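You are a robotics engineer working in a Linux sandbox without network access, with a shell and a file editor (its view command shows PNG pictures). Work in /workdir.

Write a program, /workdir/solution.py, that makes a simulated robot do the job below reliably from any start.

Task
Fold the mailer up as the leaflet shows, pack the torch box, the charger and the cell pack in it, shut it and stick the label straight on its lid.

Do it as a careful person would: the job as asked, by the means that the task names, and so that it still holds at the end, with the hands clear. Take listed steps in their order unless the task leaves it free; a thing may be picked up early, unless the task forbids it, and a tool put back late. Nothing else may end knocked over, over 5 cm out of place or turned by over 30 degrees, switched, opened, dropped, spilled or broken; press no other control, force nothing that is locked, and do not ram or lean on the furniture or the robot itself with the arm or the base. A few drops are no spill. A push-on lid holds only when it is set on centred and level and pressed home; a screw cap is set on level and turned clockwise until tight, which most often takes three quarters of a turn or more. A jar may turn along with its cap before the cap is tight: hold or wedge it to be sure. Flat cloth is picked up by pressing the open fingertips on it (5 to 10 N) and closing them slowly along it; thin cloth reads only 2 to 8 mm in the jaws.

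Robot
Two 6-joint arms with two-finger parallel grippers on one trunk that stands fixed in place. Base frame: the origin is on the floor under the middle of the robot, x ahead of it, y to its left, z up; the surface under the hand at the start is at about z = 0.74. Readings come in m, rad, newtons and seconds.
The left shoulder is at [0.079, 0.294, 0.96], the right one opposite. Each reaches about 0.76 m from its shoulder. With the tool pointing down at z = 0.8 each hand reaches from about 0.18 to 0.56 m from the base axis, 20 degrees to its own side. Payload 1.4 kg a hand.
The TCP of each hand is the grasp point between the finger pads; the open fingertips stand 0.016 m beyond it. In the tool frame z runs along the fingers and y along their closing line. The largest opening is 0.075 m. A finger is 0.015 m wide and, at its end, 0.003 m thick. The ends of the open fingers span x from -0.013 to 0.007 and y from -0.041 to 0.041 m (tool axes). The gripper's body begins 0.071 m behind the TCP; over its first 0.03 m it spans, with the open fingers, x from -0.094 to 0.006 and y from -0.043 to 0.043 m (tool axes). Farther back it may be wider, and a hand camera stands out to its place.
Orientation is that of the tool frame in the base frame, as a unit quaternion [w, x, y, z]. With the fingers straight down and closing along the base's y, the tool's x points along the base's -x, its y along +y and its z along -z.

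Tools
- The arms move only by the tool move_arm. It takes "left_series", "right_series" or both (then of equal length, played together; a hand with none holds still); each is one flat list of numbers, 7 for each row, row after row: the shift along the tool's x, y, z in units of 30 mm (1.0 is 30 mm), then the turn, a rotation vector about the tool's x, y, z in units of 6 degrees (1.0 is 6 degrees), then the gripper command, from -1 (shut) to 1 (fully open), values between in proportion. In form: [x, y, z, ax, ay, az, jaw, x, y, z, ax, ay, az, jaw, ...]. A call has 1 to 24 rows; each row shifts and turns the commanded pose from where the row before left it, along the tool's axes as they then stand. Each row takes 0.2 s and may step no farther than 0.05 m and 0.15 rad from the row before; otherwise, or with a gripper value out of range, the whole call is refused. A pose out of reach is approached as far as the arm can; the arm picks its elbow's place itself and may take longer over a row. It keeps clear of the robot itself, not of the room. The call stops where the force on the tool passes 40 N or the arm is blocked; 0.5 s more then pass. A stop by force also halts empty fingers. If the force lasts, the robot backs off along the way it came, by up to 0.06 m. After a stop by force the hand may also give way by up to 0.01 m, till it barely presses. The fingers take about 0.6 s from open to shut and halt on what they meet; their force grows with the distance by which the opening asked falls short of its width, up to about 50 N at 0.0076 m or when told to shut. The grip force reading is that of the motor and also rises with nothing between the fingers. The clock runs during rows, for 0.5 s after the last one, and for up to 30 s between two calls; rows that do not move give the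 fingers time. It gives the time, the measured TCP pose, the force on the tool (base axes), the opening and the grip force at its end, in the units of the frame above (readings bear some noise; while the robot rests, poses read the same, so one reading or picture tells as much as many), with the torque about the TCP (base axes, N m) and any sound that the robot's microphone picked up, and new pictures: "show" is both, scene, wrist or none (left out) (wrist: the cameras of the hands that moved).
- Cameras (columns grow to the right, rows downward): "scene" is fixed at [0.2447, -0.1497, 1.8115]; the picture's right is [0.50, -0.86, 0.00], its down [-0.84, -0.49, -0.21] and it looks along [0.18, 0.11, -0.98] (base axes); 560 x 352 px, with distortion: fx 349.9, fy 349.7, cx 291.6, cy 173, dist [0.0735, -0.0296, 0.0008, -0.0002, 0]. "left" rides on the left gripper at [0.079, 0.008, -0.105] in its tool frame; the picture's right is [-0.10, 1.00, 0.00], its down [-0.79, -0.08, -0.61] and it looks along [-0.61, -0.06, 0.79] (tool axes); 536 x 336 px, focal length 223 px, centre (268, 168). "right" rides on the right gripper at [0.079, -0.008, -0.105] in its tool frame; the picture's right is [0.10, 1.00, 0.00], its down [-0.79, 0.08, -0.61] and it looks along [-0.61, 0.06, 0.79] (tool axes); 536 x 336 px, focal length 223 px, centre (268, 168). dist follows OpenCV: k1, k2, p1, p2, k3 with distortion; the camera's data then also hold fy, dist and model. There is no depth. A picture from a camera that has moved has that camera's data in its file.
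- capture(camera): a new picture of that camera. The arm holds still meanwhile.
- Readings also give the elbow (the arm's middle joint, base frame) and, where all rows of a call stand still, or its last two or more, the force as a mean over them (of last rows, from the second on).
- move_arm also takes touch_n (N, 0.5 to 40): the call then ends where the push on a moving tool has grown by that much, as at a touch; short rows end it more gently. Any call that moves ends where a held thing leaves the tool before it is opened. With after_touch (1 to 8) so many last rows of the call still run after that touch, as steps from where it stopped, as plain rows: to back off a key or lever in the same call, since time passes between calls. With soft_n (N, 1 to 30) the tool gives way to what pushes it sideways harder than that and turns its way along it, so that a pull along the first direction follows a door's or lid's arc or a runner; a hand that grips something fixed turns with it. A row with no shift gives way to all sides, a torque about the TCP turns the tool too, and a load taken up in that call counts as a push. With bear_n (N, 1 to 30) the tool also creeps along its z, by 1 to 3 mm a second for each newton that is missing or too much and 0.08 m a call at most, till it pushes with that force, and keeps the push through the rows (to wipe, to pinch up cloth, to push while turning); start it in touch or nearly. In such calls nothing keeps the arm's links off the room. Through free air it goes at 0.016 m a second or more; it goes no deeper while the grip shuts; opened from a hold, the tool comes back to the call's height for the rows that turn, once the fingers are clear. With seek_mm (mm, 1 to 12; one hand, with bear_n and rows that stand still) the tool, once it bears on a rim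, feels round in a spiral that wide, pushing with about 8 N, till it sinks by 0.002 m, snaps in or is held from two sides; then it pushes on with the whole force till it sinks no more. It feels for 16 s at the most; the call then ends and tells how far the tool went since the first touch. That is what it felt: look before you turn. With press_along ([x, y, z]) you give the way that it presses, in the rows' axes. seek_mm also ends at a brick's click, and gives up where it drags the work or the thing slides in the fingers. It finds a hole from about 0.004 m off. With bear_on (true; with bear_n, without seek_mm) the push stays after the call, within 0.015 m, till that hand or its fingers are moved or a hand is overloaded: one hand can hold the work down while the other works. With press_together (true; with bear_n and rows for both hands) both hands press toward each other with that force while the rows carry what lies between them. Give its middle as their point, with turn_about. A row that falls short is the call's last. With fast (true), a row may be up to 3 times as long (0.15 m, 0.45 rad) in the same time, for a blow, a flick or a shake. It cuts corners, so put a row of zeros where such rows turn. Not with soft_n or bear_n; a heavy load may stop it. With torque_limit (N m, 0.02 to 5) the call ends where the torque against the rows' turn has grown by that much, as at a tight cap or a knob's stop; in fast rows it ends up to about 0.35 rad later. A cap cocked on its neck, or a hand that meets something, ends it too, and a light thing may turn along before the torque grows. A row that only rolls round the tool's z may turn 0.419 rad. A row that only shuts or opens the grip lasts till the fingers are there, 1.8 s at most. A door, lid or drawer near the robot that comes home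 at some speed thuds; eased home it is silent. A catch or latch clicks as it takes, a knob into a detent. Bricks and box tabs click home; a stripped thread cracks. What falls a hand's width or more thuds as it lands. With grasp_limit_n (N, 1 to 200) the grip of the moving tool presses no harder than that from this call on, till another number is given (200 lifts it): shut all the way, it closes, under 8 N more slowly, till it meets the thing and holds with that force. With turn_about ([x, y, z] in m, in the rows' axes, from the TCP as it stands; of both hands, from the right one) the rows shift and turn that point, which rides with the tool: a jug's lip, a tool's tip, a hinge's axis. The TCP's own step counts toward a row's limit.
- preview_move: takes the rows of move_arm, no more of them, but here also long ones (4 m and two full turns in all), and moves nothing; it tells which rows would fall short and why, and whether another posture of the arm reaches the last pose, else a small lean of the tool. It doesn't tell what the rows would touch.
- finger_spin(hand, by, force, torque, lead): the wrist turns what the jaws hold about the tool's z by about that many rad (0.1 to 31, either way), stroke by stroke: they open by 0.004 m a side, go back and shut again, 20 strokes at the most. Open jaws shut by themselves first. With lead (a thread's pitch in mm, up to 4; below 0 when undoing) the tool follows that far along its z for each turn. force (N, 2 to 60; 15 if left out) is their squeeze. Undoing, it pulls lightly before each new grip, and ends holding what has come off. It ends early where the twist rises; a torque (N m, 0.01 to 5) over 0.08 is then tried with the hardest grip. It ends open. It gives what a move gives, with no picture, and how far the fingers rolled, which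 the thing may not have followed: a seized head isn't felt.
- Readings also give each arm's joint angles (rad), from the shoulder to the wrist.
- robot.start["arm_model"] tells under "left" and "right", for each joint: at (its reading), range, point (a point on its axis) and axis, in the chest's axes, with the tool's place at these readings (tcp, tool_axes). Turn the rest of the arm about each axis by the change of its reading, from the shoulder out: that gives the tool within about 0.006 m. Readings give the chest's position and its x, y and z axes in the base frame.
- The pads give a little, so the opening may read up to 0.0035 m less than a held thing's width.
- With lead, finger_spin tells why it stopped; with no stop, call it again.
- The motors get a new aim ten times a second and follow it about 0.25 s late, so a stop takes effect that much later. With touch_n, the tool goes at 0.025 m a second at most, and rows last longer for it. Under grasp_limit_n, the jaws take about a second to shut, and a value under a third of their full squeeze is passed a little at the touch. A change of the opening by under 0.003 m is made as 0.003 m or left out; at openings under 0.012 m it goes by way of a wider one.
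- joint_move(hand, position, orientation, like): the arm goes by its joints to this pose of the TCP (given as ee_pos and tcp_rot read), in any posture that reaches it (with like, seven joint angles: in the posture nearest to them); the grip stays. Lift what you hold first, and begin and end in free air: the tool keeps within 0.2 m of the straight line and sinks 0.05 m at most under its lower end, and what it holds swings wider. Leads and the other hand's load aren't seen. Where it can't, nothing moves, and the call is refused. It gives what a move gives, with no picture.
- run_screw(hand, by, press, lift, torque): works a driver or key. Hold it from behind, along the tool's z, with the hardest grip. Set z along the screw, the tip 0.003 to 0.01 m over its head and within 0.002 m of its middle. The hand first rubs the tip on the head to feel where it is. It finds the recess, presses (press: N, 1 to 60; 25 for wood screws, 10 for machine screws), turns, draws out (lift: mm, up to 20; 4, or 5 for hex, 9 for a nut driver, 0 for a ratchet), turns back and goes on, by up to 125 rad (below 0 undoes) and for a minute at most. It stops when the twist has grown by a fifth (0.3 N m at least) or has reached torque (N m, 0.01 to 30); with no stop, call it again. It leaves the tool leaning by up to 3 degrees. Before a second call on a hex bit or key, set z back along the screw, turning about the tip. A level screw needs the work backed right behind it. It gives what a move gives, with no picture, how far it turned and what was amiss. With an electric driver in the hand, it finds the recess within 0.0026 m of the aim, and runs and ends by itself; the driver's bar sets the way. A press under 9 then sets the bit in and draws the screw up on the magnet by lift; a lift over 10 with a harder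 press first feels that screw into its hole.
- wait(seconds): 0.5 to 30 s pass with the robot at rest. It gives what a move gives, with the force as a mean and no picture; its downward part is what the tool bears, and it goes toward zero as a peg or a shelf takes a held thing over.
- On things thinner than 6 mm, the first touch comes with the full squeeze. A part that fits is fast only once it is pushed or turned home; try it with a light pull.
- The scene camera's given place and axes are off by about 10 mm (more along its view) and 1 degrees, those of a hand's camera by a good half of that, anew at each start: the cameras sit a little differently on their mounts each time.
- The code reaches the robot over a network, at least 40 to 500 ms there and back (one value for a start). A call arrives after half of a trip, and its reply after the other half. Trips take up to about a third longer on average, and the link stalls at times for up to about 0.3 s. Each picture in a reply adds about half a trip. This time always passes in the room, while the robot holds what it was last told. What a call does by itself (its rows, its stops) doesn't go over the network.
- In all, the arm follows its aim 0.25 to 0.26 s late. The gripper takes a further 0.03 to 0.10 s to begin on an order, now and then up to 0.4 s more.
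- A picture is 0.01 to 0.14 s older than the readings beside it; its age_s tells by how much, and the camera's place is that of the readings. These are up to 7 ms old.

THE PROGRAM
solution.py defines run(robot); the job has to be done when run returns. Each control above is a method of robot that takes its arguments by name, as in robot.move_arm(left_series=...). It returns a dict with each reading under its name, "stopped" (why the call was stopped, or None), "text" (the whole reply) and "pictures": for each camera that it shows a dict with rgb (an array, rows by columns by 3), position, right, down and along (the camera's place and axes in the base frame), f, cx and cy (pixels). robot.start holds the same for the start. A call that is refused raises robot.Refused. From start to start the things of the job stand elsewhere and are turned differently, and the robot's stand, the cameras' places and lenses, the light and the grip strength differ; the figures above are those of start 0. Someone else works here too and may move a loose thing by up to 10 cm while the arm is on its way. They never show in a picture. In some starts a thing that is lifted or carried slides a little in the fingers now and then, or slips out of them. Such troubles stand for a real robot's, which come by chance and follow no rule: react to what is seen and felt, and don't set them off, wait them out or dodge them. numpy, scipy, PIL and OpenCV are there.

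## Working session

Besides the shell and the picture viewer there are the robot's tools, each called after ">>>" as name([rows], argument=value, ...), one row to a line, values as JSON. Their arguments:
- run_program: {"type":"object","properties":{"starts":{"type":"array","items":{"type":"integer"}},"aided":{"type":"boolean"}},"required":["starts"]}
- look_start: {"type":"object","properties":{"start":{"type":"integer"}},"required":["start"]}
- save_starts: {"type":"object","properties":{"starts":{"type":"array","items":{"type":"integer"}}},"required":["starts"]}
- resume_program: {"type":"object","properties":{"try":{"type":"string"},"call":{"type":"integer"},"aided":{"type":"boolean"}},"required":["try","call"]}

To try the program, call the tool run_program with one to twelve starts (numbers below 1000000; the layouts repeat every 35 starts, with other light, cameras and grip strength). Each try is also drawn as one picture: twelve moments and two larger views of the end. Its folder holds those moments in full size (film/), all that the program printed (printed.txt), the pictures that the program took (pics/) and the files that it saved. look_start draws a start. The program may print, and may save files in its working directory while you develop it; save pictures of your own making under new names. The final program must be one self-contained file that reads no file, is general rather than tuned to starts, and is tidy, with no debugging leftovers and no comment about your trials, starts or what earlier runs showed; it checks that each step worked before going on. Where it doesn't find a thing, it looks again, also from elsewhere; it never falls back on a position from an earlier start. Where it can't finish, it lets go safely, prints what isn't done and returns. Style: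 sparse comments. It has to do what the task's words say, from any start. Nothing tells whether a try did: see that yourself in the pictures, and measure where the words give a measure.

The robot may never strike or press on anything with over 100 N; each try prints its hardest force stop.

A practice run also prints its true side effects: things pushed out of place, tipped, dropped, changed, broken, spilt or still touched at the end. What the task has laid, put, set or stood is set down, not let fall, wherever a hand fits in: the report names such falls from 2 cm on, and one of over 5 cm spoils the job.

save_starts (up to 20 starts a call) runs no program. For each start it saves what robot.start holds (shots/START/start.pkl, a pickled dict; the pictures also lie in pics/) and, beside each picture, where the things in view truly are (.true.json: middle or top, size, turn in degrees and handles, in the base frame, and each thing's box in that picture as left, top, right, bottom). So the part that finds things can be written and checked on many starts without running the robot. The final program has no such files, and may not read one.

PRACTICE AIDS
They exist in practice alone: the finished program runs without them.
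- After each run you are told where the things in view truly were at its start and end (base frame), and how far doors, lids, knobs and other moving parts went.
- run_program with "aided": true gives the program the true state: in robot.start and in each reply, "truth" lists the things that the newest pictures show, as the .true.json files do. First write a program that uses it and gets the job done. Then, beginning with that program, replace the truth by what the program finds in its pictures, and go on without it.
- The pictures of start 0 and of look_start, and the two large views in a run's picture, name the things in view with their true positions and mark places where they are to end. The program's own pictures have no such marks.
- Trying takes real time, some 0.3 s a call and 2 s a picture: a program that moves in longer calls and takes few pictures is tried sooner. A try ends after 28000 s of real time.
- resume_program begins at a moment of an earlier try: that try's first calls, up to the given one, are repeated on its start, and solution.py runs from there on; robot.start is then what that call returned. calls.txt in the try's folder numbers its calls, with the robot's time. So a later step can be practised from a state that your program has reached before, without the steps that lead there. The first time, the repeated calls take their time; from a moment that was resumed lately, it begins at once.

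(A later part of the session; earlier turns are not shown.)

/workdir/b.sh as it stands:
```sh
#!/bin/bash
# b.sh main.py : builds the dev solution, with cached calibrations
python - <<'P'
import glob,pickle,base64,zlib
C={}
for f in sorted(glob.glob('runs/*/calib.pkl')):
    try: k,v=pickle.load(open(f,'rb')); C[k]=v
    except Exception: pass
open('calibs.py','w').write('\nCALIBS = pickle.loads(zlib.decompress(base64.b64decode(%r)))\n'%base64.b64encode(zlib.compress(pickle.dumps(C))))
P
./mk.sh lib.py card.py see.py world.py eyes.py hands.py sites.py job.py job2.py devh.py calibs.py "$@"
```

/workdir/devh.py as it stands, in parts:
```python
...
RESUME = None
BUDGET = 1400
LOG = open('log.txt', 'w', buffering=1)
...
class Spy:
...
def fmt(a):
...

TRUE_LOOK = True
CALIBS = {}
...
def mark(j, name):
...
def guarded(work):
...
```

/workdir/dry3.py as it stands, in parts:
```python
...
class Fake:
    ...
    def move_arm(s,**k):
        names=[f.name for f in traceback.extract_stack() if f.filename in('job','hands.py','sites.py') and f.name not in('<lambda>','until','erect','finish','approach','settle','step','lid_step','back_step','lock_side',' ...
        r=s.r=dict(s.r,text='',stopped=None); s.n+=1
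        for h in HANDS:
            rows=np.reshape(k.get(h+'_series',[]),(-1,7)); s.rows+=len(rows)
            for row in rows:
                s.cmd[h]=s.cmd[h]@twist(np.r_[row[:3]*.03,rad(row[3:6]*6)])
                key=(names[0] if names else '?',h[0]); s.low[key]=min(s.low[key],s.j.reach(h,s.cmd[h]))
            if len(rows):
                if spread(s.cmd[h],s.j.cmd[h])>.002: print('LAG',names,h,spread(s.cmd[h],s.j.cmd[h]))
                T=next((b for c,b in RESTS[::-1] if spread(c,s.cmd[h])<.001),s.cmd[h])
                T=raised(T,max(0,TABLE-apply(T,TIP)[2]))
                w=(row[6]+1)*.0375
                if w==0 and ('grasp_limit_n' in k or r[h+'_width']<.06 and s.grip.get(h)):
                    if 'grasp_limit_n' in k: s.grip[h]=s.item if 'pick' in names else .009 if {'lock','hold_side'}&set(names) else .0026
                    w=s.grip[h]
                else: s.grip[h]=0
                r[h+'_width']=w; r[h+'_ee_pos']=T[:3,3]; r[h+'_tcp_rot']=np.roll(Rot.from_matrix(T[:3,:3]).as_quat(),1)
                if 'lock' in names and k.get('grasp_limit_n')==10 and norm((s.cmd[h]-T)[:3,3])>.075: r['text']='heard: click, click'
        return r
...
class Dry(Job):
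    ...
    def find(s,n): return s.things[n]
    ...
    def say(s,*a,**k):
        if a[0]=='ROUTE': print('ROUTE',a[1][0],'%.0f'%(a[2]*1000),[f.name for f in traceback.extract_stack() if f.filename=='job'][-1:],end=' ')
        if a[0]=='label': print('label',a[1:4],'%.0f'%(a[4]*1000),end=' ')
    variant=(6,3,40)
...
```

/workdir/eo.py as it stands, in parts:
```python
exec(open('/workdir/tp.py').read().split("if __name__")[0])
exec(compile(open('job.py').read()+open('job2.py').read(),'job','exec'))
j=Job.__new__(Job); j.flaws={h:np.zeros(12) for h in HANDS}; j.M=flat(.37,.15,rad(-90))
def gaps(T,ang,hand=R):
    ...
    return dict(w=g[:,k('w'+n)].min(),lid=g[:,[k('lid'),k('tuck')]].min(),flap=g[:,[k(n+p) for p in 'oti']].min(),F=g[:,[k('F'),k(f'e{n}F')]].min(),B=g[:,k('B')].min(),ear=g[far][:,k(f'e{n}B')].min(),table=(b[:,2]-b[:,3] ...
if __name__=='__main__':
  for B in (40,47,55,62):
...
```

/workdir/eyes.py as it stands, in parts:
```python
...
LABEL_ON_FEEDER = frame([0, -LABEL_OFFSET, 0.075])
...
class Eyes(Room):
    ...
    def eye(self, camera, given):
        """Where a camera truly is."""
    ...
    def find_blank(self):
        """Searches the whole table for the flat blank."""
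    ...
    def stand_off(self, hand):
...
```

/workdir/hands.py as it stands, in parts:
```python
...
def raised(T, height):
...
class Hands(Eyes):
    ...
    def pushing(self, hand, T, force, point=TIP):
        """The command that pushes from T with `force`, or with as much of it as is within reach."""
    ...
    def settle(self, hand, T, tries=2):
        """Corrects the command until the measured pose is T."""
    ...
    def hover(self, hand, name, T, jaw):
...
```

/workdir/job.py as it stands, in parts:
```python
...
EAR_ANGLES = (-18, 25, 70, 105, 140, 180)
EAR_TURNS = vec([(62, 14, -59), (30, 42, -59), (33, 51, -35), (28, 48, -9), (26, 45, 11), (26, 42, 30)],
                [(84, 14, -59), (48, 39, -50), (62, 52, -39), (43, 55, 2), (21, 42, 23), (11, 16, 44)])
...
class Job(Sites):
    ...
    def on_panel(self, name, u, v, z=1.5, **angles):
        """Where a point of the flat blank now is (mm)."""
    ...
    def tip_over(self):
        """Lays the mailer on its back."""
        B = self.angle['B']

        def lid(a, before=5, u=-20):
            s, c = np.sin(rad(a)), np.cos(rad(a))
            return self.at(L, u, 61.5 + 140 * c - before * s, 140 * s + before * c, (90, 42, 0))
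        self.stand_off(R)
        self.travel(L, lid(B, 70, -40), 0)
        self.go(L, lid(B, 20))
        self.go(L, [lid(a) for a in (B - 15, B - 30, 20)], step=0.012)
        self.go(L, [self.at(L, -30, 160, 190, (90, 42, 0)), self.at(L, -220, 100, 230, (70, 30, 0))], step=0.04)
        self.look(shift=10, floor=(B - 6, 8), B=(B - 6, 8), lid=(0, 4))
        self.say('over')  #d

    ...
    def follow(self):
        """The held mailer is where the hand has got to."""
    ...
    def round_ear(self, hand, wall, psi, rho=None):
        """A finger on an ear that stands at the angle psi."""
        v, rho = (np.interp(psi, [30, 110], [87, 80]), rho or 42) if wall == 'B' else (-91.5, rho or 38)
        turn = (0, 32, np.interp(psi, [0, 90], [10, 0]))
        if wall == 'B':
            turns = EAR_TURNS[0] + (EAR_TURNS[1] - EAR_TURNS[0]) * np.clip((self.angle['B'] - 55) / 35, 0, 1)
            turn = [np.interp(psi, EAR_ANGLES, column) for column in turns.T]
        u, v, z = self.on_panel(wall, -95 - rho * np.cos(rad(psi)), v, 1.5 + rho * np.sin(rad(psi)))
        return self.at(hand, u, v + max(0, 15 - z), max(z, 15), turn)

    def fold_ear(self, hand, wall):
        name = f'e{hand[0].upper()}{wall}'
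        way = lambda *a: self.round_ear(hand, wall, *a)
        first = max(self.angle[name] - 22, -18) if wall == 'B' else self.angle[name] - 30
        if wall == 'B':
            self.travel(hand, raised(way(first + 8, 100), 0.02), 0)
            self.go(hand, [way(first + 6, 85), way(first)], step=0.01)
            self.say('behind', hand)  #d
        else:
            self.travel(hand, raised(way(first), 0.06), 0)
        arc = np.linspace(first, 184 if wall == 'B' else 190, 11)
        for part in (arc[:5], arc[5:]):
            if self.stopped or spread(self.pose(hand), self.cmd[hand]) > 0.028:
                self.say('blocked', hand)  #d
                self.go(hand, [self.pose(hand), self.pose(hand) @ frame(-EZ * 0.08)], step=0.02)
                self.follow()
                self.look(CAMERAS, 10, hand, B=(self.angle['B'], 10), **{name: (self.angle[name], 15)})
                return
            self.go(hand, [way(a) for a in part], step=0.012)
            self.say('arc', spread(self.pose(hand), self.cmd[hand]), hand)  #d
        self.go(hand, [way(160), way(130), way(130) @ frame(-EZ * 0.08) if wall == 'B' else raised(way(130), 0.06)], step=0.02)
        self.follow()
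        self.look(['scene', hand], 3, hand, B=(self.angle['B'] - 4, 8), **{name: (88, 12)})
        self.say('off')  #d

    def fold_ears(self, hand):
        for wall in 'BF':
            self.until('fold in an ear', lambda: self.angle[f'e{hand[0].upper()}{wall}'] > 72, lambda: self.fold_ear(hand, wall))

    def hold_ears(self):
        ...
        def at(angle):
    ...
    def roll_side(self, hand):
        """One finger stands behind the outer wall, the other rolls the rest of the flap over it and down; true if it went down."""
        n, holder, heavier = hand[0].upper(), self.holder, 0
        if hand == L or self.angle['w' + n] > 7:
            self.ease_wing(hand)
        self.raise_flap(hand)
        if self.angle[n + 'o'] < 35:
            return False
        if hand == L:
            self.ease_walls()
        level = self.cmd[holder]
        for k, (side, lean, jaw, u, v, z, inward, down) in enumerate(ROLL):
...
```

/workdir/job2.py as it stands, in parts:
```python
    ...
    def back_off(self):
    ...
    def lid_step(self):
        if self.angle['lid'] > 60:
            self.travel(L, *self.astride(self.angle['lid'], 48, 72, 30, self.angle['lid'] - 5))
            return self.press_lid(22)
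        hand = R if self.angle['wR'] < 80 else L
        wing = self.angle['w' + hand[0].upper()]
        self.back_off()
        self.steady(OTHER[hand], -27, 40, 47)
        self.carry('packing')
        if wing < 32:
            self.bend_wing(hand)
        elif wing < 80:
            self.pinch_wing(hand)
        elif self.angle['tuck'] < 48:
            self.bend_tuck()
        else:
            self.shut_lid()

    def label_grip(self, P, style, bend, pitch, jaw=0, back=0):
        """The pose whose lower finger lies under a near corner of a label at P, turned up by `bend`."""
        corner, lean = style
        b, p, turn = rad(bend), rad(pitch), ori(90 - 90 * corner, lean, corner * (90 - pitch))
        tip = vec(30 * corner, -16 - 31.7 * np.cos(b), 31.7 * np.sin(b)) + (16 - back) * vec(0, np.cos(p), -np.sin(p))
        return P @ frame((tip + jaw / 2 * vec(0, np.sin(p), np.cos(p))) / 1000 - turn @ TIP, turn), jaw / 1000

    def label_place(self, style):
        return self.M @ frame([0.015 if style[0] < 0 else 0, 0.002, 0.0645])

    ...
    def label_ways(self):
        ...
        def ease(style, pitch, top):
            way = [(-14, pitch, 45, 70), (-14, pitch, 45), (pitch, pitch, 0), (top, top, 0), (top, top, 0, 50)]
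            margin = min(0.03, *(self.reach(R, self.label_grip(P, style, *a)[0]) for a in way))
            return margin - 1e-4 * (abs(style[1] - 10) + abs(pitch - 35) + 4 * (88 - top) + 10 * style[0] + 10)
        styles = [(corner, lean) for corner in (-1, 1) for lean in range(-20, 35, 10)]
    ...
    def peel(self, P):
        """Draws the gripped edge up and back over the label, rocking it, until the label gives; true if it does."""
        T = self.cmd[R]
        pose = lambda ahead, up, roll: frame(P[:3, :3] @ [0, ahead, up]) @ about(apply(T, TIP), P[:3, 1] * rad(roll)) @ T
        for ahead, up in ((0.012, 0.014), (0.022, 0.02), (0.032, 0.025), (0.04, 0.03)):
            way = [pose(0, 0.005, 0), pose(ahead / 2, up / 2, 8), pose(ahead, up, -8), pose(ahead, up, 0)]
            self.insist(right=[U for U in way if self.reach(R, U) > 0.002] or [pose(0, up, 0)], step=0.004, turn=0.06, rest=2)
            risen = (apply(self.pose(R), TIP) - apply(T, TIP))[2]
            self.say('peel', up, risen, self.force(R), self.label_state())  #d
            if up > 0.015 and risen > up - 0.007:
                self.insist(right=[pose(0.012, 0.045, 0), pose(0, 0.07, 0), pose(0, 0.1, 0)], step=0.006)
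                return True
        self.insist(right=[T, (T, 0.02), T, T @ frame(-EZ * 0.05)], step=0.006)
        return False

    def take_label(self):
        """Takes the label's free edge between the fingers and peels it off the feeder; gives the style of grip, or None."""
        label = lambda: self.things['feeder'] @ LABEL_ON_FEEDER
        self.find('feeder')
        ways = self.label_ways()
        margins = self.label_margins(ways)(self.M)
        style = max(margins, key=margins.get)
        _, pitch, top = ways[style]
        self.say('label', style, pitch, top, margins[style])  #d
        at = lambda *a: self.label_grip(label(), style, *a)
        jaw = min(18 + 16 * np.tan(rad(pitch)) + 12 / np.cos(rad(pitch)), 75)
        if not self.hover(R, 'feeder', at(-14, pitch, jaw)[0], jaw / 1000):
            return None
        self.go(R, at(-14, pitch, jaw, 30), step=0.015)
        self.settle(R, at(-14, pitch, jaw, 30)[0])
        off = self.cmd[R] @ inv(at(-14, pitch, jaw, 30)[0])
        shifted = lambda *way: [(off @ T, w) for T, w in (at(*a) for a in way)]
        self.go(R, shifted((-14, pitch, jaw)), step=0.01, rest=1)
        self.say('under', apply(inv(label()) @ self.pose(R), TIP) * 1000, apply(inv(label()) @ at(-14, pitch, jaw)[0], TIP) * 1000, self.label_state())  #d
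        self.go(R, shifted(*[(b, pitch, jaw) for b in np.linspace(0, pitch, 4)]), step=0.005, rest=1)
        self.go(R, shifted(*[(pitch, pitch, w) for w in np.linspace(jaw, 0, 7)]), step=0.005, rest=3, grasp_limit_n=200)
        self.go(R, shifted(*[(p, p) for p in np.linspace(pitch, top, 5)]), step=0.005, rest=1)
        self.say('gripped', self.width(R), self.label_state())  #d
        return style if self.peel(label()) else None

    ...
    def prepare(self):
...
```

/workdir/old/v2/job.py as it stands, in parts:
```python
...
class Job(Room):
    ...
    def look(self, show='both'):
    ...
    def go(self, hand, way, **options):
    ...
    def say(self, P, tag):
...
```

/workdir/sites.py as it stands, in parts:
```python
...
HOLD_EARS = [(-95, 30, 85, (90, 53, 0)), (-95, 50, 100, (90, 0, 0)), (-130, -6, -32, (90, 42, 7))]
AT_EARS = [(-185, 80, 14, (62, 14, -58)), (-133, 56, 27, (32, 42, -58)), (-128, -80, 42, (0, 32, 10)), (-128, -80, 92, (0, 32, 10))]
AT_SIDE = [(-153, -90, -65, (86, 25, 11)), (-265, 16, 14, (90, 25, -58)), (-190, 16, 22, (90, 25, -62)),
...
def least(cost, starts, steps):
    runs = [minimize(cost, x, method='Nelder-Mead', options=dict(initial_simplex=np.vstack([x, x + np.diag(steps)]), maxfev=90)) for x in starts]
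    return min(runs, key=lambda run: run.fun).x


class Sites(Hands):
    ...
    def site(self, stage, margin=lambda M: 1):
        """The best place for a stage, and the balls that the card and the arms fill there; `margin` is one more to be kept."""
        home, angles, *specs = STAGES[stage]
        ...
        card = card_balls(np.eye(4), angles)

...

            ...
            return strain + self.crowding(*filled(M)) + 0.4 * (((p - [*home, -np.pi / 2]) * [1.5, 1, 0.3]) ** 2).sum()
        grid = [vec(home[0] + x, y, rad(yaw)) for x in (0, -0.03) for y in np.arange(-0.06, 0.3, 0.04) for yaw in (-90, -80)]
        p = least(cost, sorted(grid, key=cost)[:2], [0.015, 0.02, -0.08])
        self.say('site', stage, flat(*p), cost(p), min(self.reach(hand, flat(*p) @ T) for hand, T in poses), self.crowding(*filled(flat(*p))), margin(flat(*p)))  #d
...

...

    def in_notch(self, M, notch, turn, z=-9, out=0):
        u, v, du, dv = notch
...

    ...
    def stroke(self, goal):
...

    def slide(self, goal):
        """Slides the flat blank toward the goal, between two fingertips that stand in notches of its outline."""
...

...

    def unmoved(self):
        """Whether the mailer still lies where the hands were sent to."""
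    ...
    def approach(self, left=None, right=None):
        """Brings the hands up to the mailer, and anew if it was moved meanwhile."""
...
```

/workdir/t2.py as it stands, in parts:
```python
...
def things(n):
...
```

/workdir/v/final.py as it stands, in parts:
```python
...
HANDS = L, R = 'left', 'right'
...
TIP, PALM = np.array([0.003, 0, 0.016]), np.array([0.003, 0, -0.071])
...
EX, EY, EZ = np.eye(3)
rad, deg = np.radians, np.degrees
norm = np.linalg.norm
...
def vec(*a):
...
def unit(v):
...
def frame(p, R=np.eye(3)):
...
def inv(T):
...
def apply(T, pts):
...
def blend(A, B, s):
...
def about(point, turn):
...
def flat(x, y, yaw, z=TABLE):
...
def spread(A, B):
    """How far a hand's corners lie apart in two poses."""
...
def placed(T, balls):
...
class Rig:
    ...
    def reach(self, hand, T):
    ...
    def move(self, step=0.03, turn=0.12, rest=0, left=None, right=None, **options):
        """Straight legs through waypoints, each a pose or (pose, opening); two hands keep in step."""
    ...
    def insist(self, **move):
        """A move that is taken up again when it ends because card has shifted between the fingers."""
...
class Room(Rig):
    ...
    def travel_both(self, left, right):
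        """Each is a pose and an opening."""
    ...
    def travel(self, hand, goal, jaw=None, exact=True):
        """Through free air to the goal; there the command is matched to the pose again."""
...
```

```bash
cd /workdir && cat > eo2.py <<'P'
exec(open('eo.py').read().split("if __name__")[0]+"\n") if False else None
src=open('eo.py').read().replace("if __name__=='__main__':","if False:"); exec(src)
CORN=vec(*[[x,y,z,0] for x in(-94,6) for y in(-43,43) for z in(-71,-101)],[-94,0,-101,0],[-94,0,-71,0])/1000
_body=body
def body(h,T,jaw=0):
    b=_body(h,T,jaw); return np.vstack([b[:-4],placed(T,CORN),b[-4:]])
def pose(hand,B,psi,turn,rho=42):
    j.angle=dict(B=B,lid=5,F=90,eRB=max(0,psi+8),eLB=max(0,psi+8),wR=0,wL=14)
    v=np.interp(psi,[30,110],[87,80]); u,v,z=j.on_panel('B',-95-rho*np.cos(rad(psi)),v,1.5+rho*np.sin(rad(psi)))
    return j.at(hand,u,v+max(0,15-z),max(z,15),turn)
def score(psi,turn,show=False):
    out={}
    for hand,M in ((R,flat(.37,.22,rad(-90))),(L,flat(.385,.03,rad(-90)))):
      for B in ((42,55) if hand==R else (55,65)):
        j.M=M; T=pose(hand,B,psi,turn); g=gaps(T,j.angle,hand); g['reach'+hand[0]]=j.reach(hand,T)*1000
        for k,v in g.items(): out[k]=min(out.get(k,1e9),v)
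    if show: return ' '.join('%s%.0f'%kv for kv in out.items())
    need=dict(w=32,lid=30,flap=14,F=12,B=0 if psi>150 else 5,ear=3,table=10,reachl=25,reachr=30)
    return sum(max(0,need[k]-v)**2*(3 if k=='ear' else .3 if k[0]=='r' else 1) for k,v in out.items())
if __name__=='__main__':
  prev=None
  for psi in (-18,0,25,48,70,105,140,180):
    old=vec(*[np.interp(psi,EAR_ANGLES,c) for c in EAR_TURNS[0].T])
    f=lambda t: score(psi,t)+.01*((t-old)**2).sum()
    best=min((minimize(f,s,method='Nelder-Mead',options=dict(initial_simplex=np.vstack([s,s+np.eye(3)*12]),maxfev=110)) for s in (old,old+[30,0,0],old+[-25,0,10])),key=lambda r:r.fun)
    print(psi,old.round(),score(psi,old,1)); print('   ',best.x.round(),score(psi,best.x,1))
P
python eo2.py
```

```text
-18 [ 62.  14. -59.] w27 lid48 flap23 F140 B37 ear2 table12 reachr30 reachl24
    [ 63.  15. -63.] w33 lid48 flap23 F137 B38 ear3 table11 reachr45 reachl25
0 [ 49.  26. -59.] w23 lid50 flap20 F128 B36 ear3 table15 reachr50 reachl32
    [ 52.  29. -63.] w32 lid51 flap20 F127 B37 ear4 table15 reachr86 reachl54
25 [ 30.  42. -59.] w19 lid46 flap25 F112 B33 ear9 table27 reachr65 reachl15
    [ 35.  48. -61.] w32 lid50 flap25 F112 B35 ear11 table21 reachr97 reachl62
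48 [ 32.  47. -47.] w12 lid43 flap30 F97 B32 ear12 table33 reachr120 reachl91
    [ 38.  57. -51.] w32 lid49 flap29 F76 B35 ear15 table25 reachr132 reachl70
70 [ 33.  51. -35.] w8 lid40 flap32 F74 B33 ear15 table35 reachr143 reachl107
    [ 40.  61. -34.] w32 lid48 flap20 F50 B35 ear18 table17 reachr117 reachl109
105 [28. 48. -9.] w24 lid40 flap32 F48 B35 ear14 table34 reachr143 reachl155
    [29. 49. -6.] w32 lid42 flap32 F44 B36 ear14 table34 reachr144 reachl152
140 [26. 45. 11.] w44 lid36 flap39 F33 B23 ear19 table28 reachr123 reachl146
    [26. 45. 11.] w44 lid36 flap39 F33 B23 ear19 table28 reachr123 reachl146
180 [26. 42. 30.] w35 lid23 flap39 F23 B-3 ear20 table12 reachr102 reachl141
    [26. 41. 46.] w43 lid30 flap32 F12 B-3 ear24 table12 reachr104 reachl107
```

```bash
cd /workdir && python - <<'P'
import re
def sub(f,a,b):
    s=open(f).read(); assert s.count(a)==1,(f,a,s.count(a)); open(f,'w').write(s.replace(a,b))
# --- slide
s=open('sites.py').read()
i=s.index("    def slide(self, goal):"); k=s.index("    def unmoved(self):")
s=s[:i]+'''    def shove(self, plan, end):
        """Leads the fingertips along the table in short steps; one that lags pushes harder, one that lifts bears down."""
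        def lead(M):
            self.move(**{h: self.pushing(h, frame(apply(M, place[h]) - plan[h][1] @ TIP, plan[h][1]), M[:3, :3] @ push[h]) for h in HANDS}, step=0.008)
            return {h: apply(inv(M) @ self.pose(h), TIP) for h in HANDS}
        start, done = self.M, 0
        place = {h: vec(*plan[h][0][:2], 0) / 1000 for h in HANDS}
        push = {h: -2 * unit([*plan[h][0][2:], 0]) - 2 * EZ for h in HANDS}
        place = lead(start)
        self.say('caged', *[place[h] * 1000 - [*plan[h][0][:2], 0] for h in HANDS])  #d
        ways = {h: apply(inv(start) @ blend(start, end, 0.1), place[h]) - place[h] for h in HANDS}
        count = int(10 * max(map(norm, ways.values())) / 0.016) + 1
        for h in HANDS:
            push[h] += 2 * ways[h] / (norm(ways[h]) + 0.001)
        worst = 0
        for _ in range(count + 8):
            done = min(done + (worst < 0.014), count)
            self.M = blend(start, end, done / count)
            lags = {h: place[h] - tip for h, tip in lead(self.M).items()}
            worst = max(norm(lag[:2]) for lag in lags.values())
            self.say('lag', done, count, *[a for h in HANDS for a in (lags[h] * 1000, push[h])])  #d
            if done == count and worst < 0.007 or self.stopped:
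                break
            for h, lag in lags.items():
                along = push[h][:2] + 120 * lag[:2]
                down = -push[h][2] + (1 if lag[2] < -0.0018 else -0.5 * (norm(lag[:2]) > 0.01))
                push[h] = vec(*along / max(1, norm(along) / 9), -np.clip(down, 0.8, 5))

    def slide(self, goal):
        """Slides the flat blank toward the goal, between two fingertips that stand in notches of its outline."""
        plan, end = self.stroke(goal)
        beside = lambda z: {h: self.in_notch(self.M, *plan[h], z, 9) for h in HANDS}
        self.travel_both(*[(T, 0) for T in beside(50).values()])
        if not self.unmoved():
            return
        self.move(**beside(14), step=0.02)
        self.move(**beside(-7), step=0.005)
        self.shove(plan, end)
        self.move(**{h: [raised(self.pose(h), z) for z in (0.002, 0.015, 0.09)] for h in HANDS}, step=0.02)
        if self.look(shift=12) < 0.5:
            for hand in HANDS:
                self.stand_off(hand)
            self.find_blank()
        self.say('slid', end, self.M)  #d

'''+s[k:]
s=s.replace("def in_notch(self, M, notch, turn, z=-9, out=0):","def in_notch(self, M, notch, turn, z=0, out=0):")
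s=s.replace("AT_EARS = [(-185, 80, 14, (62, 14, -58)), (-133, 56, 27, (32, 42, -58)),","AT_EARS = [(-194, 92, 35, (58, 21, -63)), (-178, 94, 15, (59, 20, -63)), (-134, 65, 30, (37, 47, -61)),")
s=s.replace("""        grid = [vec(home[0] + x, y, rad(yaw)) for x in (0, -0.03) for y in np.arange(-0.06, 0.3, 0.04) for yaw in (-90, -80)]
        p = least(cost, sorted(grid, key=cost)[:2], [0.015, 0.02, -0.08])""","""        grid = [vec(home[0] + x, y, rad(yaw)) for x in (0, -0.035) for y in np.arange(-0.06, 0.3, 0.04) for yaw in (-104, -90, -78)]
        p = least(cost, sorted(grid, key=cost)[:3], [0.015, 0.02, -0.08])""")
open('sites.py','w').write(s)
# --- ears
sub('job.py',"[(62, 14, -59), (30, 42, -59), (33, 51, -35), (28, 48, -9), (26, 45, 11), (26, 42, 30)]","[(63, 15, -63), (35, 49, -61), (39, 59, -35), (29, 50, -7), (26, 45, 11), (26, 42, 32)]")
sub('job.py',"""        return self.at(hand, u, v + max(0, 15 - z), max(z, 15), turn)
""","""        offers = [self.at(hand, u, v + max(0, 15 - z), max(z, 15), turn + vec(swing, 0, 0)) for swing in (0, 8, 16, 24)]
        return max(offers, key=lambda T: min(self.reach(hand, T), 0.012))
""")
s=open('job.py').read()
i=s.index("    def fold_ear(self, hand, wall):"); k=s.index("    def fold_ears(self, hand):")
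s=s[:i]+'''    def fold_ear(self, hand, wall):
        name, wing = f'e{hand[0].upper()}{wall}', 'w' + hand[0].upper()
        way = lambda *a: self.round_ear(hand, wall, *a)
        first = max(self.angle[name] - 22, -18) if wall == 'B' else self.angle[name] - 30
        if wall == 'B':
            self.travel(hand, raised(way(first + 8, 100), 0.02), 0)
            self.go(hand, way(first + 4, 78), step=0.01)
            self.settle(hand, way(first + 4, 78), 1)
            self.go(hand, self.cmd[hand] @ inv(way(first + 4, 78)) @ way(first), step=0.01)
            self.say('behind', hand)  #d
        else:
            self.travel(hand, raised(way(first), 0.06), 0)
        arc = np.linspace(first, 182 if wall == 'B' else 190, 11)
        for part in (arc[:5], arc[5:8], arc[8:]):
            self.go(hand, [way(a) for a in part], step=0.012)
            self.say('arc', spread(self.pose(hand), self.cmd[hand]), hand)  #d
            if self.stopped or spread(self.pose(hand), self.cmd[hand]) > 0.028:
                self.say('blocked', hand)  #d
                self.go(hand, [self.pose(hand), self.pose(hand) @ frame(-EZ * 0.08)], step=0.02)
                self.follow()
                self.stand_off(hand)
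                self.look(shift=10, otherwise={name: 70, wing: 40}, **{k: (self.angle[k], 15) for k in ('B', name, wing)})
                return
        self.go(hand, [way(160), way(130), way(130) @ frame(-EZ * 0.08) if wall == 'B' else raised(way(130), 0.06)], step=0.02)
        self.follow()
        self.look(['scene', hand], 3, hand, B=(self.angle['B'] - 4, 8), **{name: (88, 12)})
        self.say('off')  #d

'''+s[k:]
open('job.py','w').write(s)
sub('job.py',"self.angle[f'e{hand[0].upper()}{wall}'] > 72, lambda: self.fold_ear(hand, wall))","self.angle[f'e{hand[0].upper()}{wall}'] > 72, lambda: self.fold_ear(hand, wall), 5)")
sub('job.py',"if hand == L or self.angle['w' + n] > 7:","if hand == L or self.angle['w' + n] > 5 or self.angle[n + 'o'] > 20:")
# --- label
sub('job2.py',"""        label = lambda: self.things['feeder'] @ LABEL_ON_FEEDER
        self.find('feeder')
""","""        self.stand_off(R)
        feeder = self.find('feeder')
        label = feeder @ LABEL_ON_FEEDER
""")
sub('job2.py',"self.label_grip(label(), style, *a)","self.label_grip(label, style, *a)")
sub('job2.py',"""        if not self.hover(R, 'feeder', at(-14, pitch, jaw)[0], jaw / 1000):
            return None
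""","""        if not self.hover(R, 'feeder', at(-14, pitch, jaw)[0], jaw / 1000) or norm((self.things['feeder'] - feeder)[:2, 3]) > 0.025:
            return None
        self.things['feeder'] = feeder
""")
sub('job2.py',"apply(inv(label()) @ self.pose(R), TIP) * 1000, apply(inv(label()) @ at(-14, pitch, jaw)[0], TIP) * 1000","apply(inv(label) @ self.pose(R), TIP) * 1000, apply(inv(label) @ at(-14, pitch, jaw)[0], TIP) * 1000")
sub('job2.py',"self.peel(label())","self.peel(label)")
sub('job2.py',"""        T = self.cmd[R]
        pose = lambda ahead, up, roll: frame(P[:3, :3] @ [0, ahead, up]) @ about(apply(T, TIP), P[:3, 1] * rad(roll)) @ T
""","""        def pose(ahead, up, roll):
            offers = [frame(P[:3, :3] @ [0, a, up]) @ about(apply(T, TIP), P[:3, 1] * rad(r)) @ T
                      for a in (ahead, ahead / 2, 0, -0.01) for r in (roll, 0)]
            return max(offers, key=lambda U: min(self.reach(R, U), 0.008))
        T = self.cmd[R]
""")
sub('job2.py',"self.insist(right=[U for U in way if self.reach(R, U) > 0.002] or [pose(0, up, 0)], step=0.004, turn=0.06, rest=2)","self.insist(right=way, step=0.004, turn=0.06, rest=2)")
sub('job2.py',"(top, top, 0), (top, top, 0, 50)]","(top, top, 0), (top, top, 0, 50)]")
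sub('job2.py',"""            margin = min(0.03, *(self.reach(R, self.label_grip(P, style, *a)[0]) for a in way))
""","""            poses = [self.label_grip(P, style, *a)[0] for a in way]
            margin = min(0.03, *(self.reach(R, T) for T in poses + [frame(P[:3, :3] @ [0, 0.016, 0.02]) @ poses[3]]))
""")
sub('job2.py',"frame([0.015 if style[0] < 0 else 0, 0.002, 0.0645])","frame([0.004 * (style[0] < 0), -0.002, 0.0645])")
# --- seat the walls
sub('job2.py',"""    def label_grip(self""","""    def seat_wall(self, hand):
        \"\"\"Presses a side wall's top down once more, since holding the box by it has drawn it up a little.\"\"\"
        turns = [(0, 0, side) for side in (0, 15, -15, 30, -30)] + [(90, 5, -28)]
        turn = max(turns, key=lambda turn: min(0.02, *(self.reach(hand, self.at(hand, -94, 0, z, turn)) for z in (30, 110))))
        at = lambda z, force=0: self.at(hand, -94, 0, z, turn, 0, (0, 0, -force))
        self.approach(**{hand: lambda: (at(95), 0)})
        self.settle(hand, at(75), 2)
        self.go(hand, [at(65), at(65, 8), at(65, 18)], step=0.008, rest=3)
        self.say('seat', turn, hand)  #d
        self.go(hand, [at(65), at(100)], step=0.015)
        self.stand_off(hand)

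    def label_grip(self""")
sub('job2.py',"""        self.back_off()
        self.stand_off(L)
        self.mark('shut')  #d""","""        self.back_off()
        self.stand_off(R)
        for hand in HANDS:
            self.seat_wall(hand)
        self.mark('shut')  #d""")
P
sed -i "s/for psi in (-18,0,25,48,70,105,140,180):/for psi in ():/" eo2.py; cat > eo3.py <<'P'
exec(open('eo2.py').read())
for psi in (-18,0,12,25,36,48,60,70,88,105,122,140,180):
    print(psi,score(psi,vec(*[np.interp(psi,EAR_ANGLES,c) for c in EAR_TURNS[0].T]),1))
j.M=flat(.37,.1,rad(-90))
for B in (42,55):
    j.angle=dict(B=B)
    print([np.round(apply(inv(j.M)@j.round_ear(L,'B',*a),TIP)*1000) for a in ((-10,100),(-14,78),(22,))])
P
python eo3.py; grep -n "def settle" -A5 hands.py
```

```text
-18 w33 lid48 flap23 F139 B38 ear3 table11 reachr42 reachl21
0 w31 lid51 flap20 F128 B37 ear4 table15 reachr84 reachl53
12 w31 lid51 flap21 F120 B36 ear7 table19 reachr101 reachl72
25 w33 lid50 flap25 F111 B36 ear11 table21 reachr101 reachl61
36 w30 lid49 flap27 F98 B35 ear13 table30 reachr125 reachl67
48 w26 lid49 flap30 F82 B34 ear14 table30 reachr139 reachl77
60 w27 lid48 flap29 F66 B34 ear16 table27 reachr128 reachl92
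70 w29 lid47 flap24 F54 B34 ear18 table22 reachr121 reachl106
88 w18 lid41 flap32 F51 B35 ear16 table35 reachr132 reachl139
105 w30 lid42 flap32 F43 B36 ear15 table34 reachr143 reachl151
122 w44 lid41 flap35 F37 B31 ear16 table32 reachr139 reachl148
140 w44 lid36 flap39 F33 B23 ear19 table28 reachr123 reachl146
180 w36 lid24 flap38 F21 B-3 ear20 table12 reachr104 reachl138
[array([-193.,  101.,   15.]), array([-171.,  104.,   15.]), array([-134.,   70.,   30.])]
[array([-193.,   93.,   15.]), array([-171.,   95.,   15.]), array([-134.,   63.,   31.])]
43:    def settle(self, hand, T, tries=2):
44-        """Corrects the command until the measured pose is T."""
45-        for _ in range(tries):
46-            if spread(self.pose(hand), T) > 0.0025:
47-                self.go(hand, self.cmd[hand] @ inv(self.pose(hand)) @ T, step=0.01)
48-
```

```bash
cd /workdir && python - <<'P'
def sub(f,a,b):
    s=open(f).read(); assert s.count(a)==1,(f,a,s.count(a)); open(f,'w').write(s.replace(a,b))
sub('job.py',"(29, 50, -7), (26, 45, 11)","(33, 56, -8), (26, 45, 11)")
sub('job2.py',"""self.at(hand, -94, 0, z, turn)) for z in (30, 110))))
        at = lambda z, force=0: self.at(hand, -94, 0, z, turn, 0, (0, 0, -force))
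        self.approach(**{hand: lambda: (at(95), 0)})
        self.settle(hand, at(75), 2)
        self.go(hand, [at(65), at(65, 8), at(65, 18)], step=0.008, rest=3)
        self.say('seat', turn, hand)  #d
        self.go(hand, [at(65), at(100)], step=0.015)
""","""self.at(hand, -98, 0, z, turn)) for z in (20, 110))))
        at = lambda z, force=0: self.at(hand, -98, 0, z, turn, 0, (0, 0, -force))
        self.approach(**{hand: lambda: (at(100), 0)})
        self.go(hand, at(76), step=0.012)
        self.settle(hand, at(76), 1)
        off = self.cmd[hand] @ inv(at(76))
        self.go(hand, [off @ at(65, force) for force in (0, 8, 18)], step=0.008, rest=3)
        self.say('seat', turn, hand)  #d
        self.go(hand, [off @ at(65), at(100)], step=0.015)
""")
sub('job2.py',"[(0, 0, side) for side in (0, 15, -15, 30, -30)] + [(90, 5, -28)]","[(back, 0, side) for back in (0, 25) for side in (0, 15, -15, 30, -30)]")
sub('dry3.py',"        if a[0]=='label':","        if a[0]=='seat' and a[1]!=(0,0,0): print('seat',a[1],end=' ')\n        if a[0]=='site' and a[1]=='right ears': print(fmt(a[2]),'%.0f/%.0f'%(a[4]*1000,a[5]*1000),end=' ')\n        if a[0]=='label':")
P
python eo3.py | sed -n '8,11p'
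cat > ms.py <<'P'

STOP_AT = 'slid'
def run(robot):
    job = Job(robot)
    job.robot = Spy(robot)
    def work():
        job.prepare()
        for _ in range(9):
            if spread(job.M, job.sites['flat']) < 0.018: break
            job.slide(job.sites['flat'])
        job.mark('slid')
    guarded(work)
P
./b.sh ms.py; (timeout 570 python dry3.py $(seq 0 16) > v/dry_a.txt 2>&1 &  timeout 570 python dry3.py $(seq 17 34) > v/dry_b.txt 2>&1; wait); cat v/dry_a.txt v/dry_b.txt | sed -E 's/ calls.*//' | cut -c1-200
```

```text
70 w29 lid47 flap24 F54 B34 ear18 table22 reachr121 reachl106
88 w27 lid43 flap24 F45 B35 ear17 table26 reachr125 reachl134
105 w34 lid43 flap26 F34 B36 ear18 table29 reachr132 reachl130
122 w44 lid41 flap35 F33 B31 ear18 table31 reachr143 reachl138
built
0 (386 126 -87) 22/0 label ((-1, -20), 35, 88) 30 ROUTE r 3 ['lay_label'] {}
1 (388 99 -88) 22/0 label ((-1, 0), 45, 88) 31 ROUTE r 3 ['take_label'] {}
2 (364 237 -91) 24/0 label ((-1, 10), 35, 88) 33 {}
3 (372 249 -87) 22/0 label ((-1, 10), 35, 88) 33 {}
4 (365 221 -85) 22/0 label ((-1, 10), 35, 88) 33 {}
5 (370 214 -86) 22/0 label ((-1, 10), 35, 88) 33 {}
6 (384 104 -88) 24/0 label ((1, 0), 35, 72) 22 {}
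7 (388 83 -88) 23/0 label ((-1, 10), 35, 72) 6 {}
8 (391 66 -89) 22/0 label ((1, -10), 72, 88) 22 {}
9 (364 253 -88) 25/0 label ((-1, 10), 35, 88) 33 {}
10 (360 181 -94) 27/0 label ((-1, 0), 35, 88) 32 {}
11 (368 171 -98) 27/0 label ((-1, -20), 72, 88) 26 ROUTE r 3 ['lay_label'] {}
12 (390 58 -89) 23/0 label ((-1, -20), 35, 88) 11 ROUTE r 3 ['lay_label'] {}
13 (382 112 -87) 24/0 label ((-1, 10), 35, 72) 26 {}
14 (391 145 -88) 22/0 label ((-1, 10), 45, 88) 32 {}
15 (379 110 -93) 49/0 label ((-1, 10), 35, 88) 33 {}
16 (385 125 -87) 22/0 label ((-1, 10), 35, 88) 33 {'fill.l': 1}
17 (388 88 -88) 22/0 label ((-1, 20), 35, 88) 32 {}
18 (371 60 -101) 24/0 label ((-1, 30), 35, 72) 9 {}
19 (373 -10 -103) 22/0 label ((-1, -20), 35, 88) 30 ROUTE r 3 ['lay_label'] {'fill.r': 3}
20 (374 45 -104) 22/0 ROUTE r 3 ['pack'] label ((-1, 10), 35, 72) 26 {}
21 (385 99 -89) 32/0 label ((1, 0), 35, 72) 19 {}
22 (378 1 -105) 23/0 label ((-1, 20), 35, 80) 28 {}
23 (387 146 -87) 23/0 label ((-1, 20), 35, 88) 32 {'fill.l': 3}
24 (390 57 -89) 23/0 label ((-1, 10), 25, 88) 32 {}
25 (390 50 -90) 26/0 label ((-1, 10), 45, 88) 32 {}
26 (379 142 -89) 52/0 label ((-1, 10), 35, 88) 33 {}
27 (380 42 -95) 46/0 label ((-1, 10), 35, 72) 14 {}
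28 (358 236 -87) 41/0 label ((-1, 10), 35, 88) 33 {}
29 (387 195 -87) 22/0 label ((-1, 0), 35, 88) 32 {'prepare.r': -4}
30 (361 52 -96) 24/0 seat (0, 0, 15) label ((-1, 30), 35, 80) 27 {}
31 (332 267 -82) 22/0 ROUTE l 20 ['tip_over'] label ((-1, 0), 72, 88) 28 {'fill.r': 1}
32 (379 54 -106) 21/10 label ((-1, 0), 35, 88) 31 {}
33 (380 7 -98) 39/0 label ((-1, 10), 35, 72) 26 {}
```

```bash
cd /workdir && sed -i 's/^TRUE_LOOK = True/TRUE_LOOK = False/; s/^BUDGET = 1400/BUDGET = 1700/' devh.py && ./b.sh && mkdir -p old/v12 && cp lib.py card.py see.py world.py eyes.py hands.py sites.py job.py job2.py devh.py old/v12/
```

```text
built
```

>>> run_program(starts=[1,3,4,5,6,7,12,18,19,27,29,32], aided=true)

```text
start 1: the program ran to its end; ended at 1066 s after 507 calls; force stops 0; side effects: sp torch was dropped, not set down; torch box was let fall 7 cm into its place; picture: runs/112_start1/film.png
truly, at the start (base frame, m): mailer middle [0.411, 0.055, 0.741], turned -83.0 degrees; torch box middle [0.312, 0.351, 0.753], turned 141.0 degrees; mailer inside top [0.415, 0.055, 0.743], turned -83.0 degrees; charger middle [0.607, 0.314, 0.751], turned 164.0 degrees; cell pack middle [0.317, -0.252, 0.752], turned -79.0 degrees; label middle [0.479, -0.366, 0.815], turned -77.0 degrees; mailer right front ear middle [0.334, -0.078, 0.741], turned to -0.0 degrees (shut 90.0, open 0.0); mailer right wall top middle [0.43, -0.109, 0.741], turned to 0.0 degrees (shut 90.0, open 0.0); mailer right inner wall middle [0.434, -0.143, 0.741], turned to 0.0 degrees (shut 90.0, open 0.0); mailer right outer wall middle [0.426, -0.075, 0.741], turned to 0.0 degrees (shut 90.0, open 0.0); mailer left front ear middle [0.306, 0.166, 0.741], turned to -0.0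 degrees (shut 90.0, open 0.0); mailer front wall middle [0.319, 0.044, 0.741], turned to 0.0 degrees (shut 90.0, open 0.0); mailer left outer wall middle [0.396, 0.184, 0.741], turned to 0.0 degrees (shut 90.0, open 0.0); mailer left wall top middle [0.392, 0.218, 0.741], turned to 0.0 degrees (shut 90.0, open 0.0); mailer left inner wall middle [0.388, 0.252, 0.741], turned to 0.0 degrees (shut 90.0, open 0.0); mailer right back ear middle [0.517, -0.056, 0.741], turned to 0.0 degrees (shut 90.0, open 0.0)
truly, at the end (base frame, m): label middle [0.432, 0.013, 0.804], turned -91.0 degrees; label feeder middle [0.514, -0.358, 0.777], turned -77.0 degrees; black lead middle [0.374, 0.545, 0.743]; black plug middle [0.486, 0.517, 0.746], turned -90.0 degrees; mailer left wall top middle [0.434, 0.112, 0.805], turned to 85.4 degrees (shut 90.0, open 0.0); mailer left outer wall middle [0.434, 0.115, 0.773], turned to 89.6 degrees (shut 90.0, open 0.0); mailer left inner wall middle [0.434, 0.108, 0.774], turned to 93.9 degrees (shut 90.0, open 0.0); mailer right wall top middle [0.426, -0.078, 0.805], turned to 87.4 degrees (shut 90.0, open 0.0); mailer left lid wing middle [0.434, 0.101, 0.779], turned to 95.3 degrees (shut 90.0, open 0.0); black plug middle [0.486, 0.573, 0.746], turned -90.0 degrees; mailer right outer wall middle [0.426, -0.082, 0.773], turned to 89.6 degrees (shut 90.0, open 0.0); mailer right lid wing middle [0.427, -0.068, 0.779], turned to 95.1 degrees (shut 90.0, open 0.0); green plug middle [0.486, 0.632, 0.746], turned -90.0 degrees; mailer front wall middle [0.368, 0.019, 0.773], turned to 89.3 degrees (shut 90.0, open 0.0); mailer lid middle [0.43, 0.017, 0.802], turned to 91.1 degrees (shut 90.0, open 0.0); mailer back wall middle [0.491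, 0.014, 0.773], turned to 91.1 degrees (shut 90.0, open 0.0)
truly, parts that move: mailer right front ear turns from 90 (shut) to 0 (open) degrees: -0 at the start, -0 to 172 on the way, 89.5 at the end; mailer right wall top turns from 90 (shut) to 0 (open) degrees: 0 at the start, 0 to 99.4 on the way, 87.4 at the end; mailer right inner wall turns from 90 (shut) to 0 (open) degrees: 0 at the start, 0 to 110.1 on the way, 91.9 at the end; mailer right outer wall turns from 90 (shut) to 0 (open) degrees: 0 at the start, 0 to 90.4 on the way, 89.6 at the end; mailer left front ear turns from 90 (shut) to 0 (open) degrees: -0 at the start, -0 to 172 on the way, 89.6 at the end; mailer front wall turns from 90 (shut) to 0 (open) degrees: 0 at the start, 0 to 124 on the way, 89.3 at the end; mailer left outer wall turns from 90 (shut) to 0 (open) degrees: 0 at the start, 0 to 90.4 on the way, 89.6 at the end; mailer left wall top turns from 90 (shut) to 0 (open) degrees: 0 at the start, 0 to 90.4 on the way, 85.4 at the end

start 3: the program ran to its end; ended at 974 s after 563 calls; force stops 0; side effects: none; picture: runs/112_start3/film.png
truly, at the start (base frame, m): mailer middle [0.362, 0.15, 0.741], turned -92.0 degrees; torch box middle [0.518, 0.392, 0.753], turned -113.0 degrees; mailer inside top [0.366, 0.15, 0.743], turned -92.0 degrees; charger middle [0.264, 0.378, 0.751], turned -3.0 degrees; cell pack middle [0.292, -0.135, 0.752], turned -99.0 degrees; label middle [0.488, -0.214, 0.815], turned -67.0 degrees; mailer right front ear middle [0.266, 0.031, 0.741], turned to -0.0 degrees (shut 90.0, open 0.0); mailer right inner wall middle [0.355, -0.049, 0.741], turned to 0.0 degrees (shut 90.0, open 0.0); mailer right wall top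 middle [0.356, -0.015, 0.741], turned to 0.0 degrees (shut 90.0, open 0.0); mailer right outer wall middle [0.357, 0.02, 0.741], turned to 0.0 degrees (shut 90.0, open 0.0); mailer left outer wall middle [0.367, 0.28, 0.741], turned to 0.0 degrees (shut 90.0, open 0.0); mailer left front ear middle [0.275, 0.275, 0.741], turned to -0.0 degrees (shut 90.0, open 0.0); mailer left wall top middle [0.368, 0.315, 0.741], turned to 0.0 degrees (shut 90.0, open 0.0); mailer front wall middle [0.269, 0.153, 0.741], turned to 0.0 degrees (shut 90.0, open 0.0); mailer left inner wall middle [0.369, 0.349, 0.741], turned to 0.0 degrees (shut 90.0, open 0.0); mailer left back ear middle [0.458, 0.269, 0.741], turned to 0.0 degrees (shut 90.0, open 0.0)
truly, at the end (base frame, m): label middle [0.425, 0.052, 0.804], turned -88.0 degrees; mailer left wall top middle [0.415, 0.155, 0.805], turned to 88.9 degrees (shut 90.0, open 0.0); mailer left outer wall middle [0.415, 0.158, 0.773], turned to 89.6 degrees (shut 90.0, open 0.0); mailer left inner wall middle [0.415, 0.151, 0.774], turned to 90.4 degrees (shut 90.0, open 0.0); mailer left lid wing middle [0.416, 0.145, 0.779], turned to 93.6 degrees (shut 90.0, open 0.0); label feeder middle [0.521, -0.2, 0.777], turned -68.0 degrees; mailer lid middle [0.419, 0.06, 0.802], turned to 91.1 degrees (shut 90.0, open 0.0); mailer front wall middle [0.357, 0.057, 0.773], turned to 89.3 degrees (shut 90.0, open 0.0); mailer back wall middle [0.479, 0.062, 0.773], turned to 91.1 degrees (shut 90.0, open 0.0); mailer right wall top middle [0.422, -0.035, 0.805], turned to 87.7 degrees (shut 90.0, open 0.0); mailer right outer wall middle [0.422, -0.039, 0.773], turned to 89.6 degrees (shut 90.0, open 0.0); black plug middle [0.436, 0.667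, 0.746], turned -90.0 degrees; mailer right inner wall middle [0.422, -0.032, 0.774], turned to 91.7 degrees (shut 90.0, open 0.0); mailer right lid wing middle [0.422, -0.025, 0.779], turned to 94.7 degrees (shut 90.0, open 0.0); black lead middle [0.324, 0.695, 0.743]; black plug middle [0.436, 0.723, 0.746], turned -90.0 degrees
truly, parts that move: mailer right front ear turns from 90 (shut) to 0 (open) degrees: -0 at the start, -0.1 to 170.9 on the way, 89.5 at the end; mailer right inner wall turns from 90 (shut) to 0 (open) degrees: 0 at the start, 0 to 109.7 on the way, 91.7 at the end; mailer right wall top turns from 90 (shut) to 0 (open) degrees: 0 at the start, 0 to 99.5 on the way, 87.7 at the end; mailer right outer wall turns from 90 (shut) to 0 (open) degrees: 0 at the start, 0 to 90.4 on the way, 89.6 at the end; mailer left outer wall turns from 90 (shut) to 0 (open) degrees: 0 at the start, 0 to 90.4 on the way, 89.6 at the end; mailer left front ear turns from 90 (shut) to 0 (open) degrees: -0 at the start, -0 to 170.5 on the way, 89.6 at the end; mailer left wall top turns from 90 (shut) to 0 (open) degrees: 0 at the start, 0 to 95.7 on the way, 88.9 at the end; mailer front wall turns from 90 (shut) to 0 (open) degrees: 0 at the start, 0 to 124.7 on the way, 89.3 at the end

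start 4: the program ran to its end; ended at 1339 s after 698 calls; force stops 0; side effects: none; picture: runs/112_start4/film.png
truly, at the start (base frame, m): mailer middle [0.496, 0.15, 0.741], turned 121.0 degrees; torch box middle [0.302, 0.296, 0.753], turned -10.0 degrees; mailer inside top [0.493, 0.148, 0.743], turned 121.0 degrees; charger middle [0.577, 0.391, 0.751], turned -52.0 degrees; cell pack middle [0.285, -0.137, 0.752], turned 34.0 degrees; label middle [0.506, -0.225, 0.815], turned -78.0 degrees; mailer tuck flap middle [0.262, 0.011, 0.741], turned to -0.0 degrees (shut 90.0, open 0.0); mailer right back ear middle [0.355, 0.208, 0.741], turned to 0.0 degrees (shut 90.0, open 0.0); mailer lid middle [0.338, 0.056, 0.741], turned to -0.0 degrees (shut 90.0, open 0.0); mailer left lid wing middle [0.393, -0.04, 0.741], turned to 0.0 degrees (shut 90.0, open 0.0); mailer right lid wing middle [0.28, 0.15, 0.741], turned to 0.0 degrees (shut 90.0, open 0.0); mailer right inner wall middle [0.394, 0.321, 0.741], turned to 0.0 degrees (shut 90.0, open 0.0); mailer right wall top middle [0.412, 0.292, 0.741], turned to 0.0 degrees (shut 90.0, open 0.0); mailer right outer wall middle [0.43, 0.262, 0.741], turned to 0.0 degrees (shut 90.0, open 0.0); mailer back wall middle [0.416, 0.102, 0.741], turned to -0.0 degrees (shut 90.0, open 0.0); mailer left back ear middle [0.48, -0.002, 0.741], turned to 0.0 degrees (shut 90.0, open 0.0)
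truly, at the end (base frame, m): mailer middle [0.434, 0.028, 0.741], turned -90.0 degrees; label middle [0.436, 0.022, 0.804], turned -90.0 degrees; mailer left wall top middle [0.434, 0.123, 0.805], turned to 87.8 degrees (shut 90.0, open 0.0); mailer left outer wall middle [0.434, 0.127, 0.773], turned to 89.6 degrees (shut 90.0, open 0.0); label feeder middle [0.541, -0.217, 0.777], turned -78.0 degrees; mailer left inner wall middle [0.434, 0.119, 0.774], turned to 91.6 degrees (shut 90.0, open 0.0); mailer left lid wing middle [0.434, 0.113, 0.779], turned to 94.6 degrees (shut 90.0, open 0.0); black plug middle [0.436, 0.617, 0.746], turned -90.0 degrees; mailer right wall top middle [0.435, -0.067, 0.805], turned to 87.9 degrees (shut 90.0, open 0.0); black lead middle [0.324, 0.645, 0.743]; mailer right outer wall middle [0.435, -0.07, 0.773], turned to 89.6 degrees (shut 90.0, open 0.0); mailer right inner wall middle [0.435, -0.063, 0.774], turned to 91.5 degrees (shut 90.0, open 0.0); mailer right lid wing middle [0.435, -0.057, 0.779], turned to 95.1 degrees (shut 90.0, open 0.0); mailer front wall middle [0.372, 0.028, 0.773], turned to 89.2 degrees (shut 90.0, open 0.0); mailer lid middle [0.435, 0.028, 0.802], turned to 91.0 degrees (shut 90.0, open 0.0); black plug middle [0.436, 0.673, 0.746], turned -90.0 degrees
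truly, parts that move: mailer tuck flap turns from 90 (shut) to 0 (open) degrees: -0 at the start, -1.2 to 121.8 on the way, 88.6 at the end; mailer right back ear turns from 90 (shut) to 0 (open) degrees: 0 at the start, -1.2 to 172 on the way, 89.6 at the end; mailer lid turns from 90 (shut) to 0 (open) degrees: -0 at the start, -24.9 to 91.1 on the way, 91 at the end; mailer left lid wing turns from 90 (shut) to 0 (open) degrees: 0 at the start, -2.3 to 172 on the way, 94.6 at the end; mailer right lid wing turns from 90 (shut) to 0 (open) degrees: 0 at the start, 0 to 172 on the way, 95.1 at the end; mailer right inner wall turns from 90 (shut) to 0 (open) degrees: 0 at the start, 0 to 106.9 on the way, 91.5 at the end; mailer right wall top turns from 90 (shut) to 0 (open) degrees: 0 at the start, -0.2 to 99.5 on the way, 87.9 at the end; mailer right outer wall turns from 90 (shut) to 0 (open) degrees: 0 at the start, -0.1 to 90.4 on the way, 89.6 at the end

start 5: the program ran to its end; ended at 1053 s after 513 calls; force stops 0; side effects: none; picture: runs/112_start5/film.png
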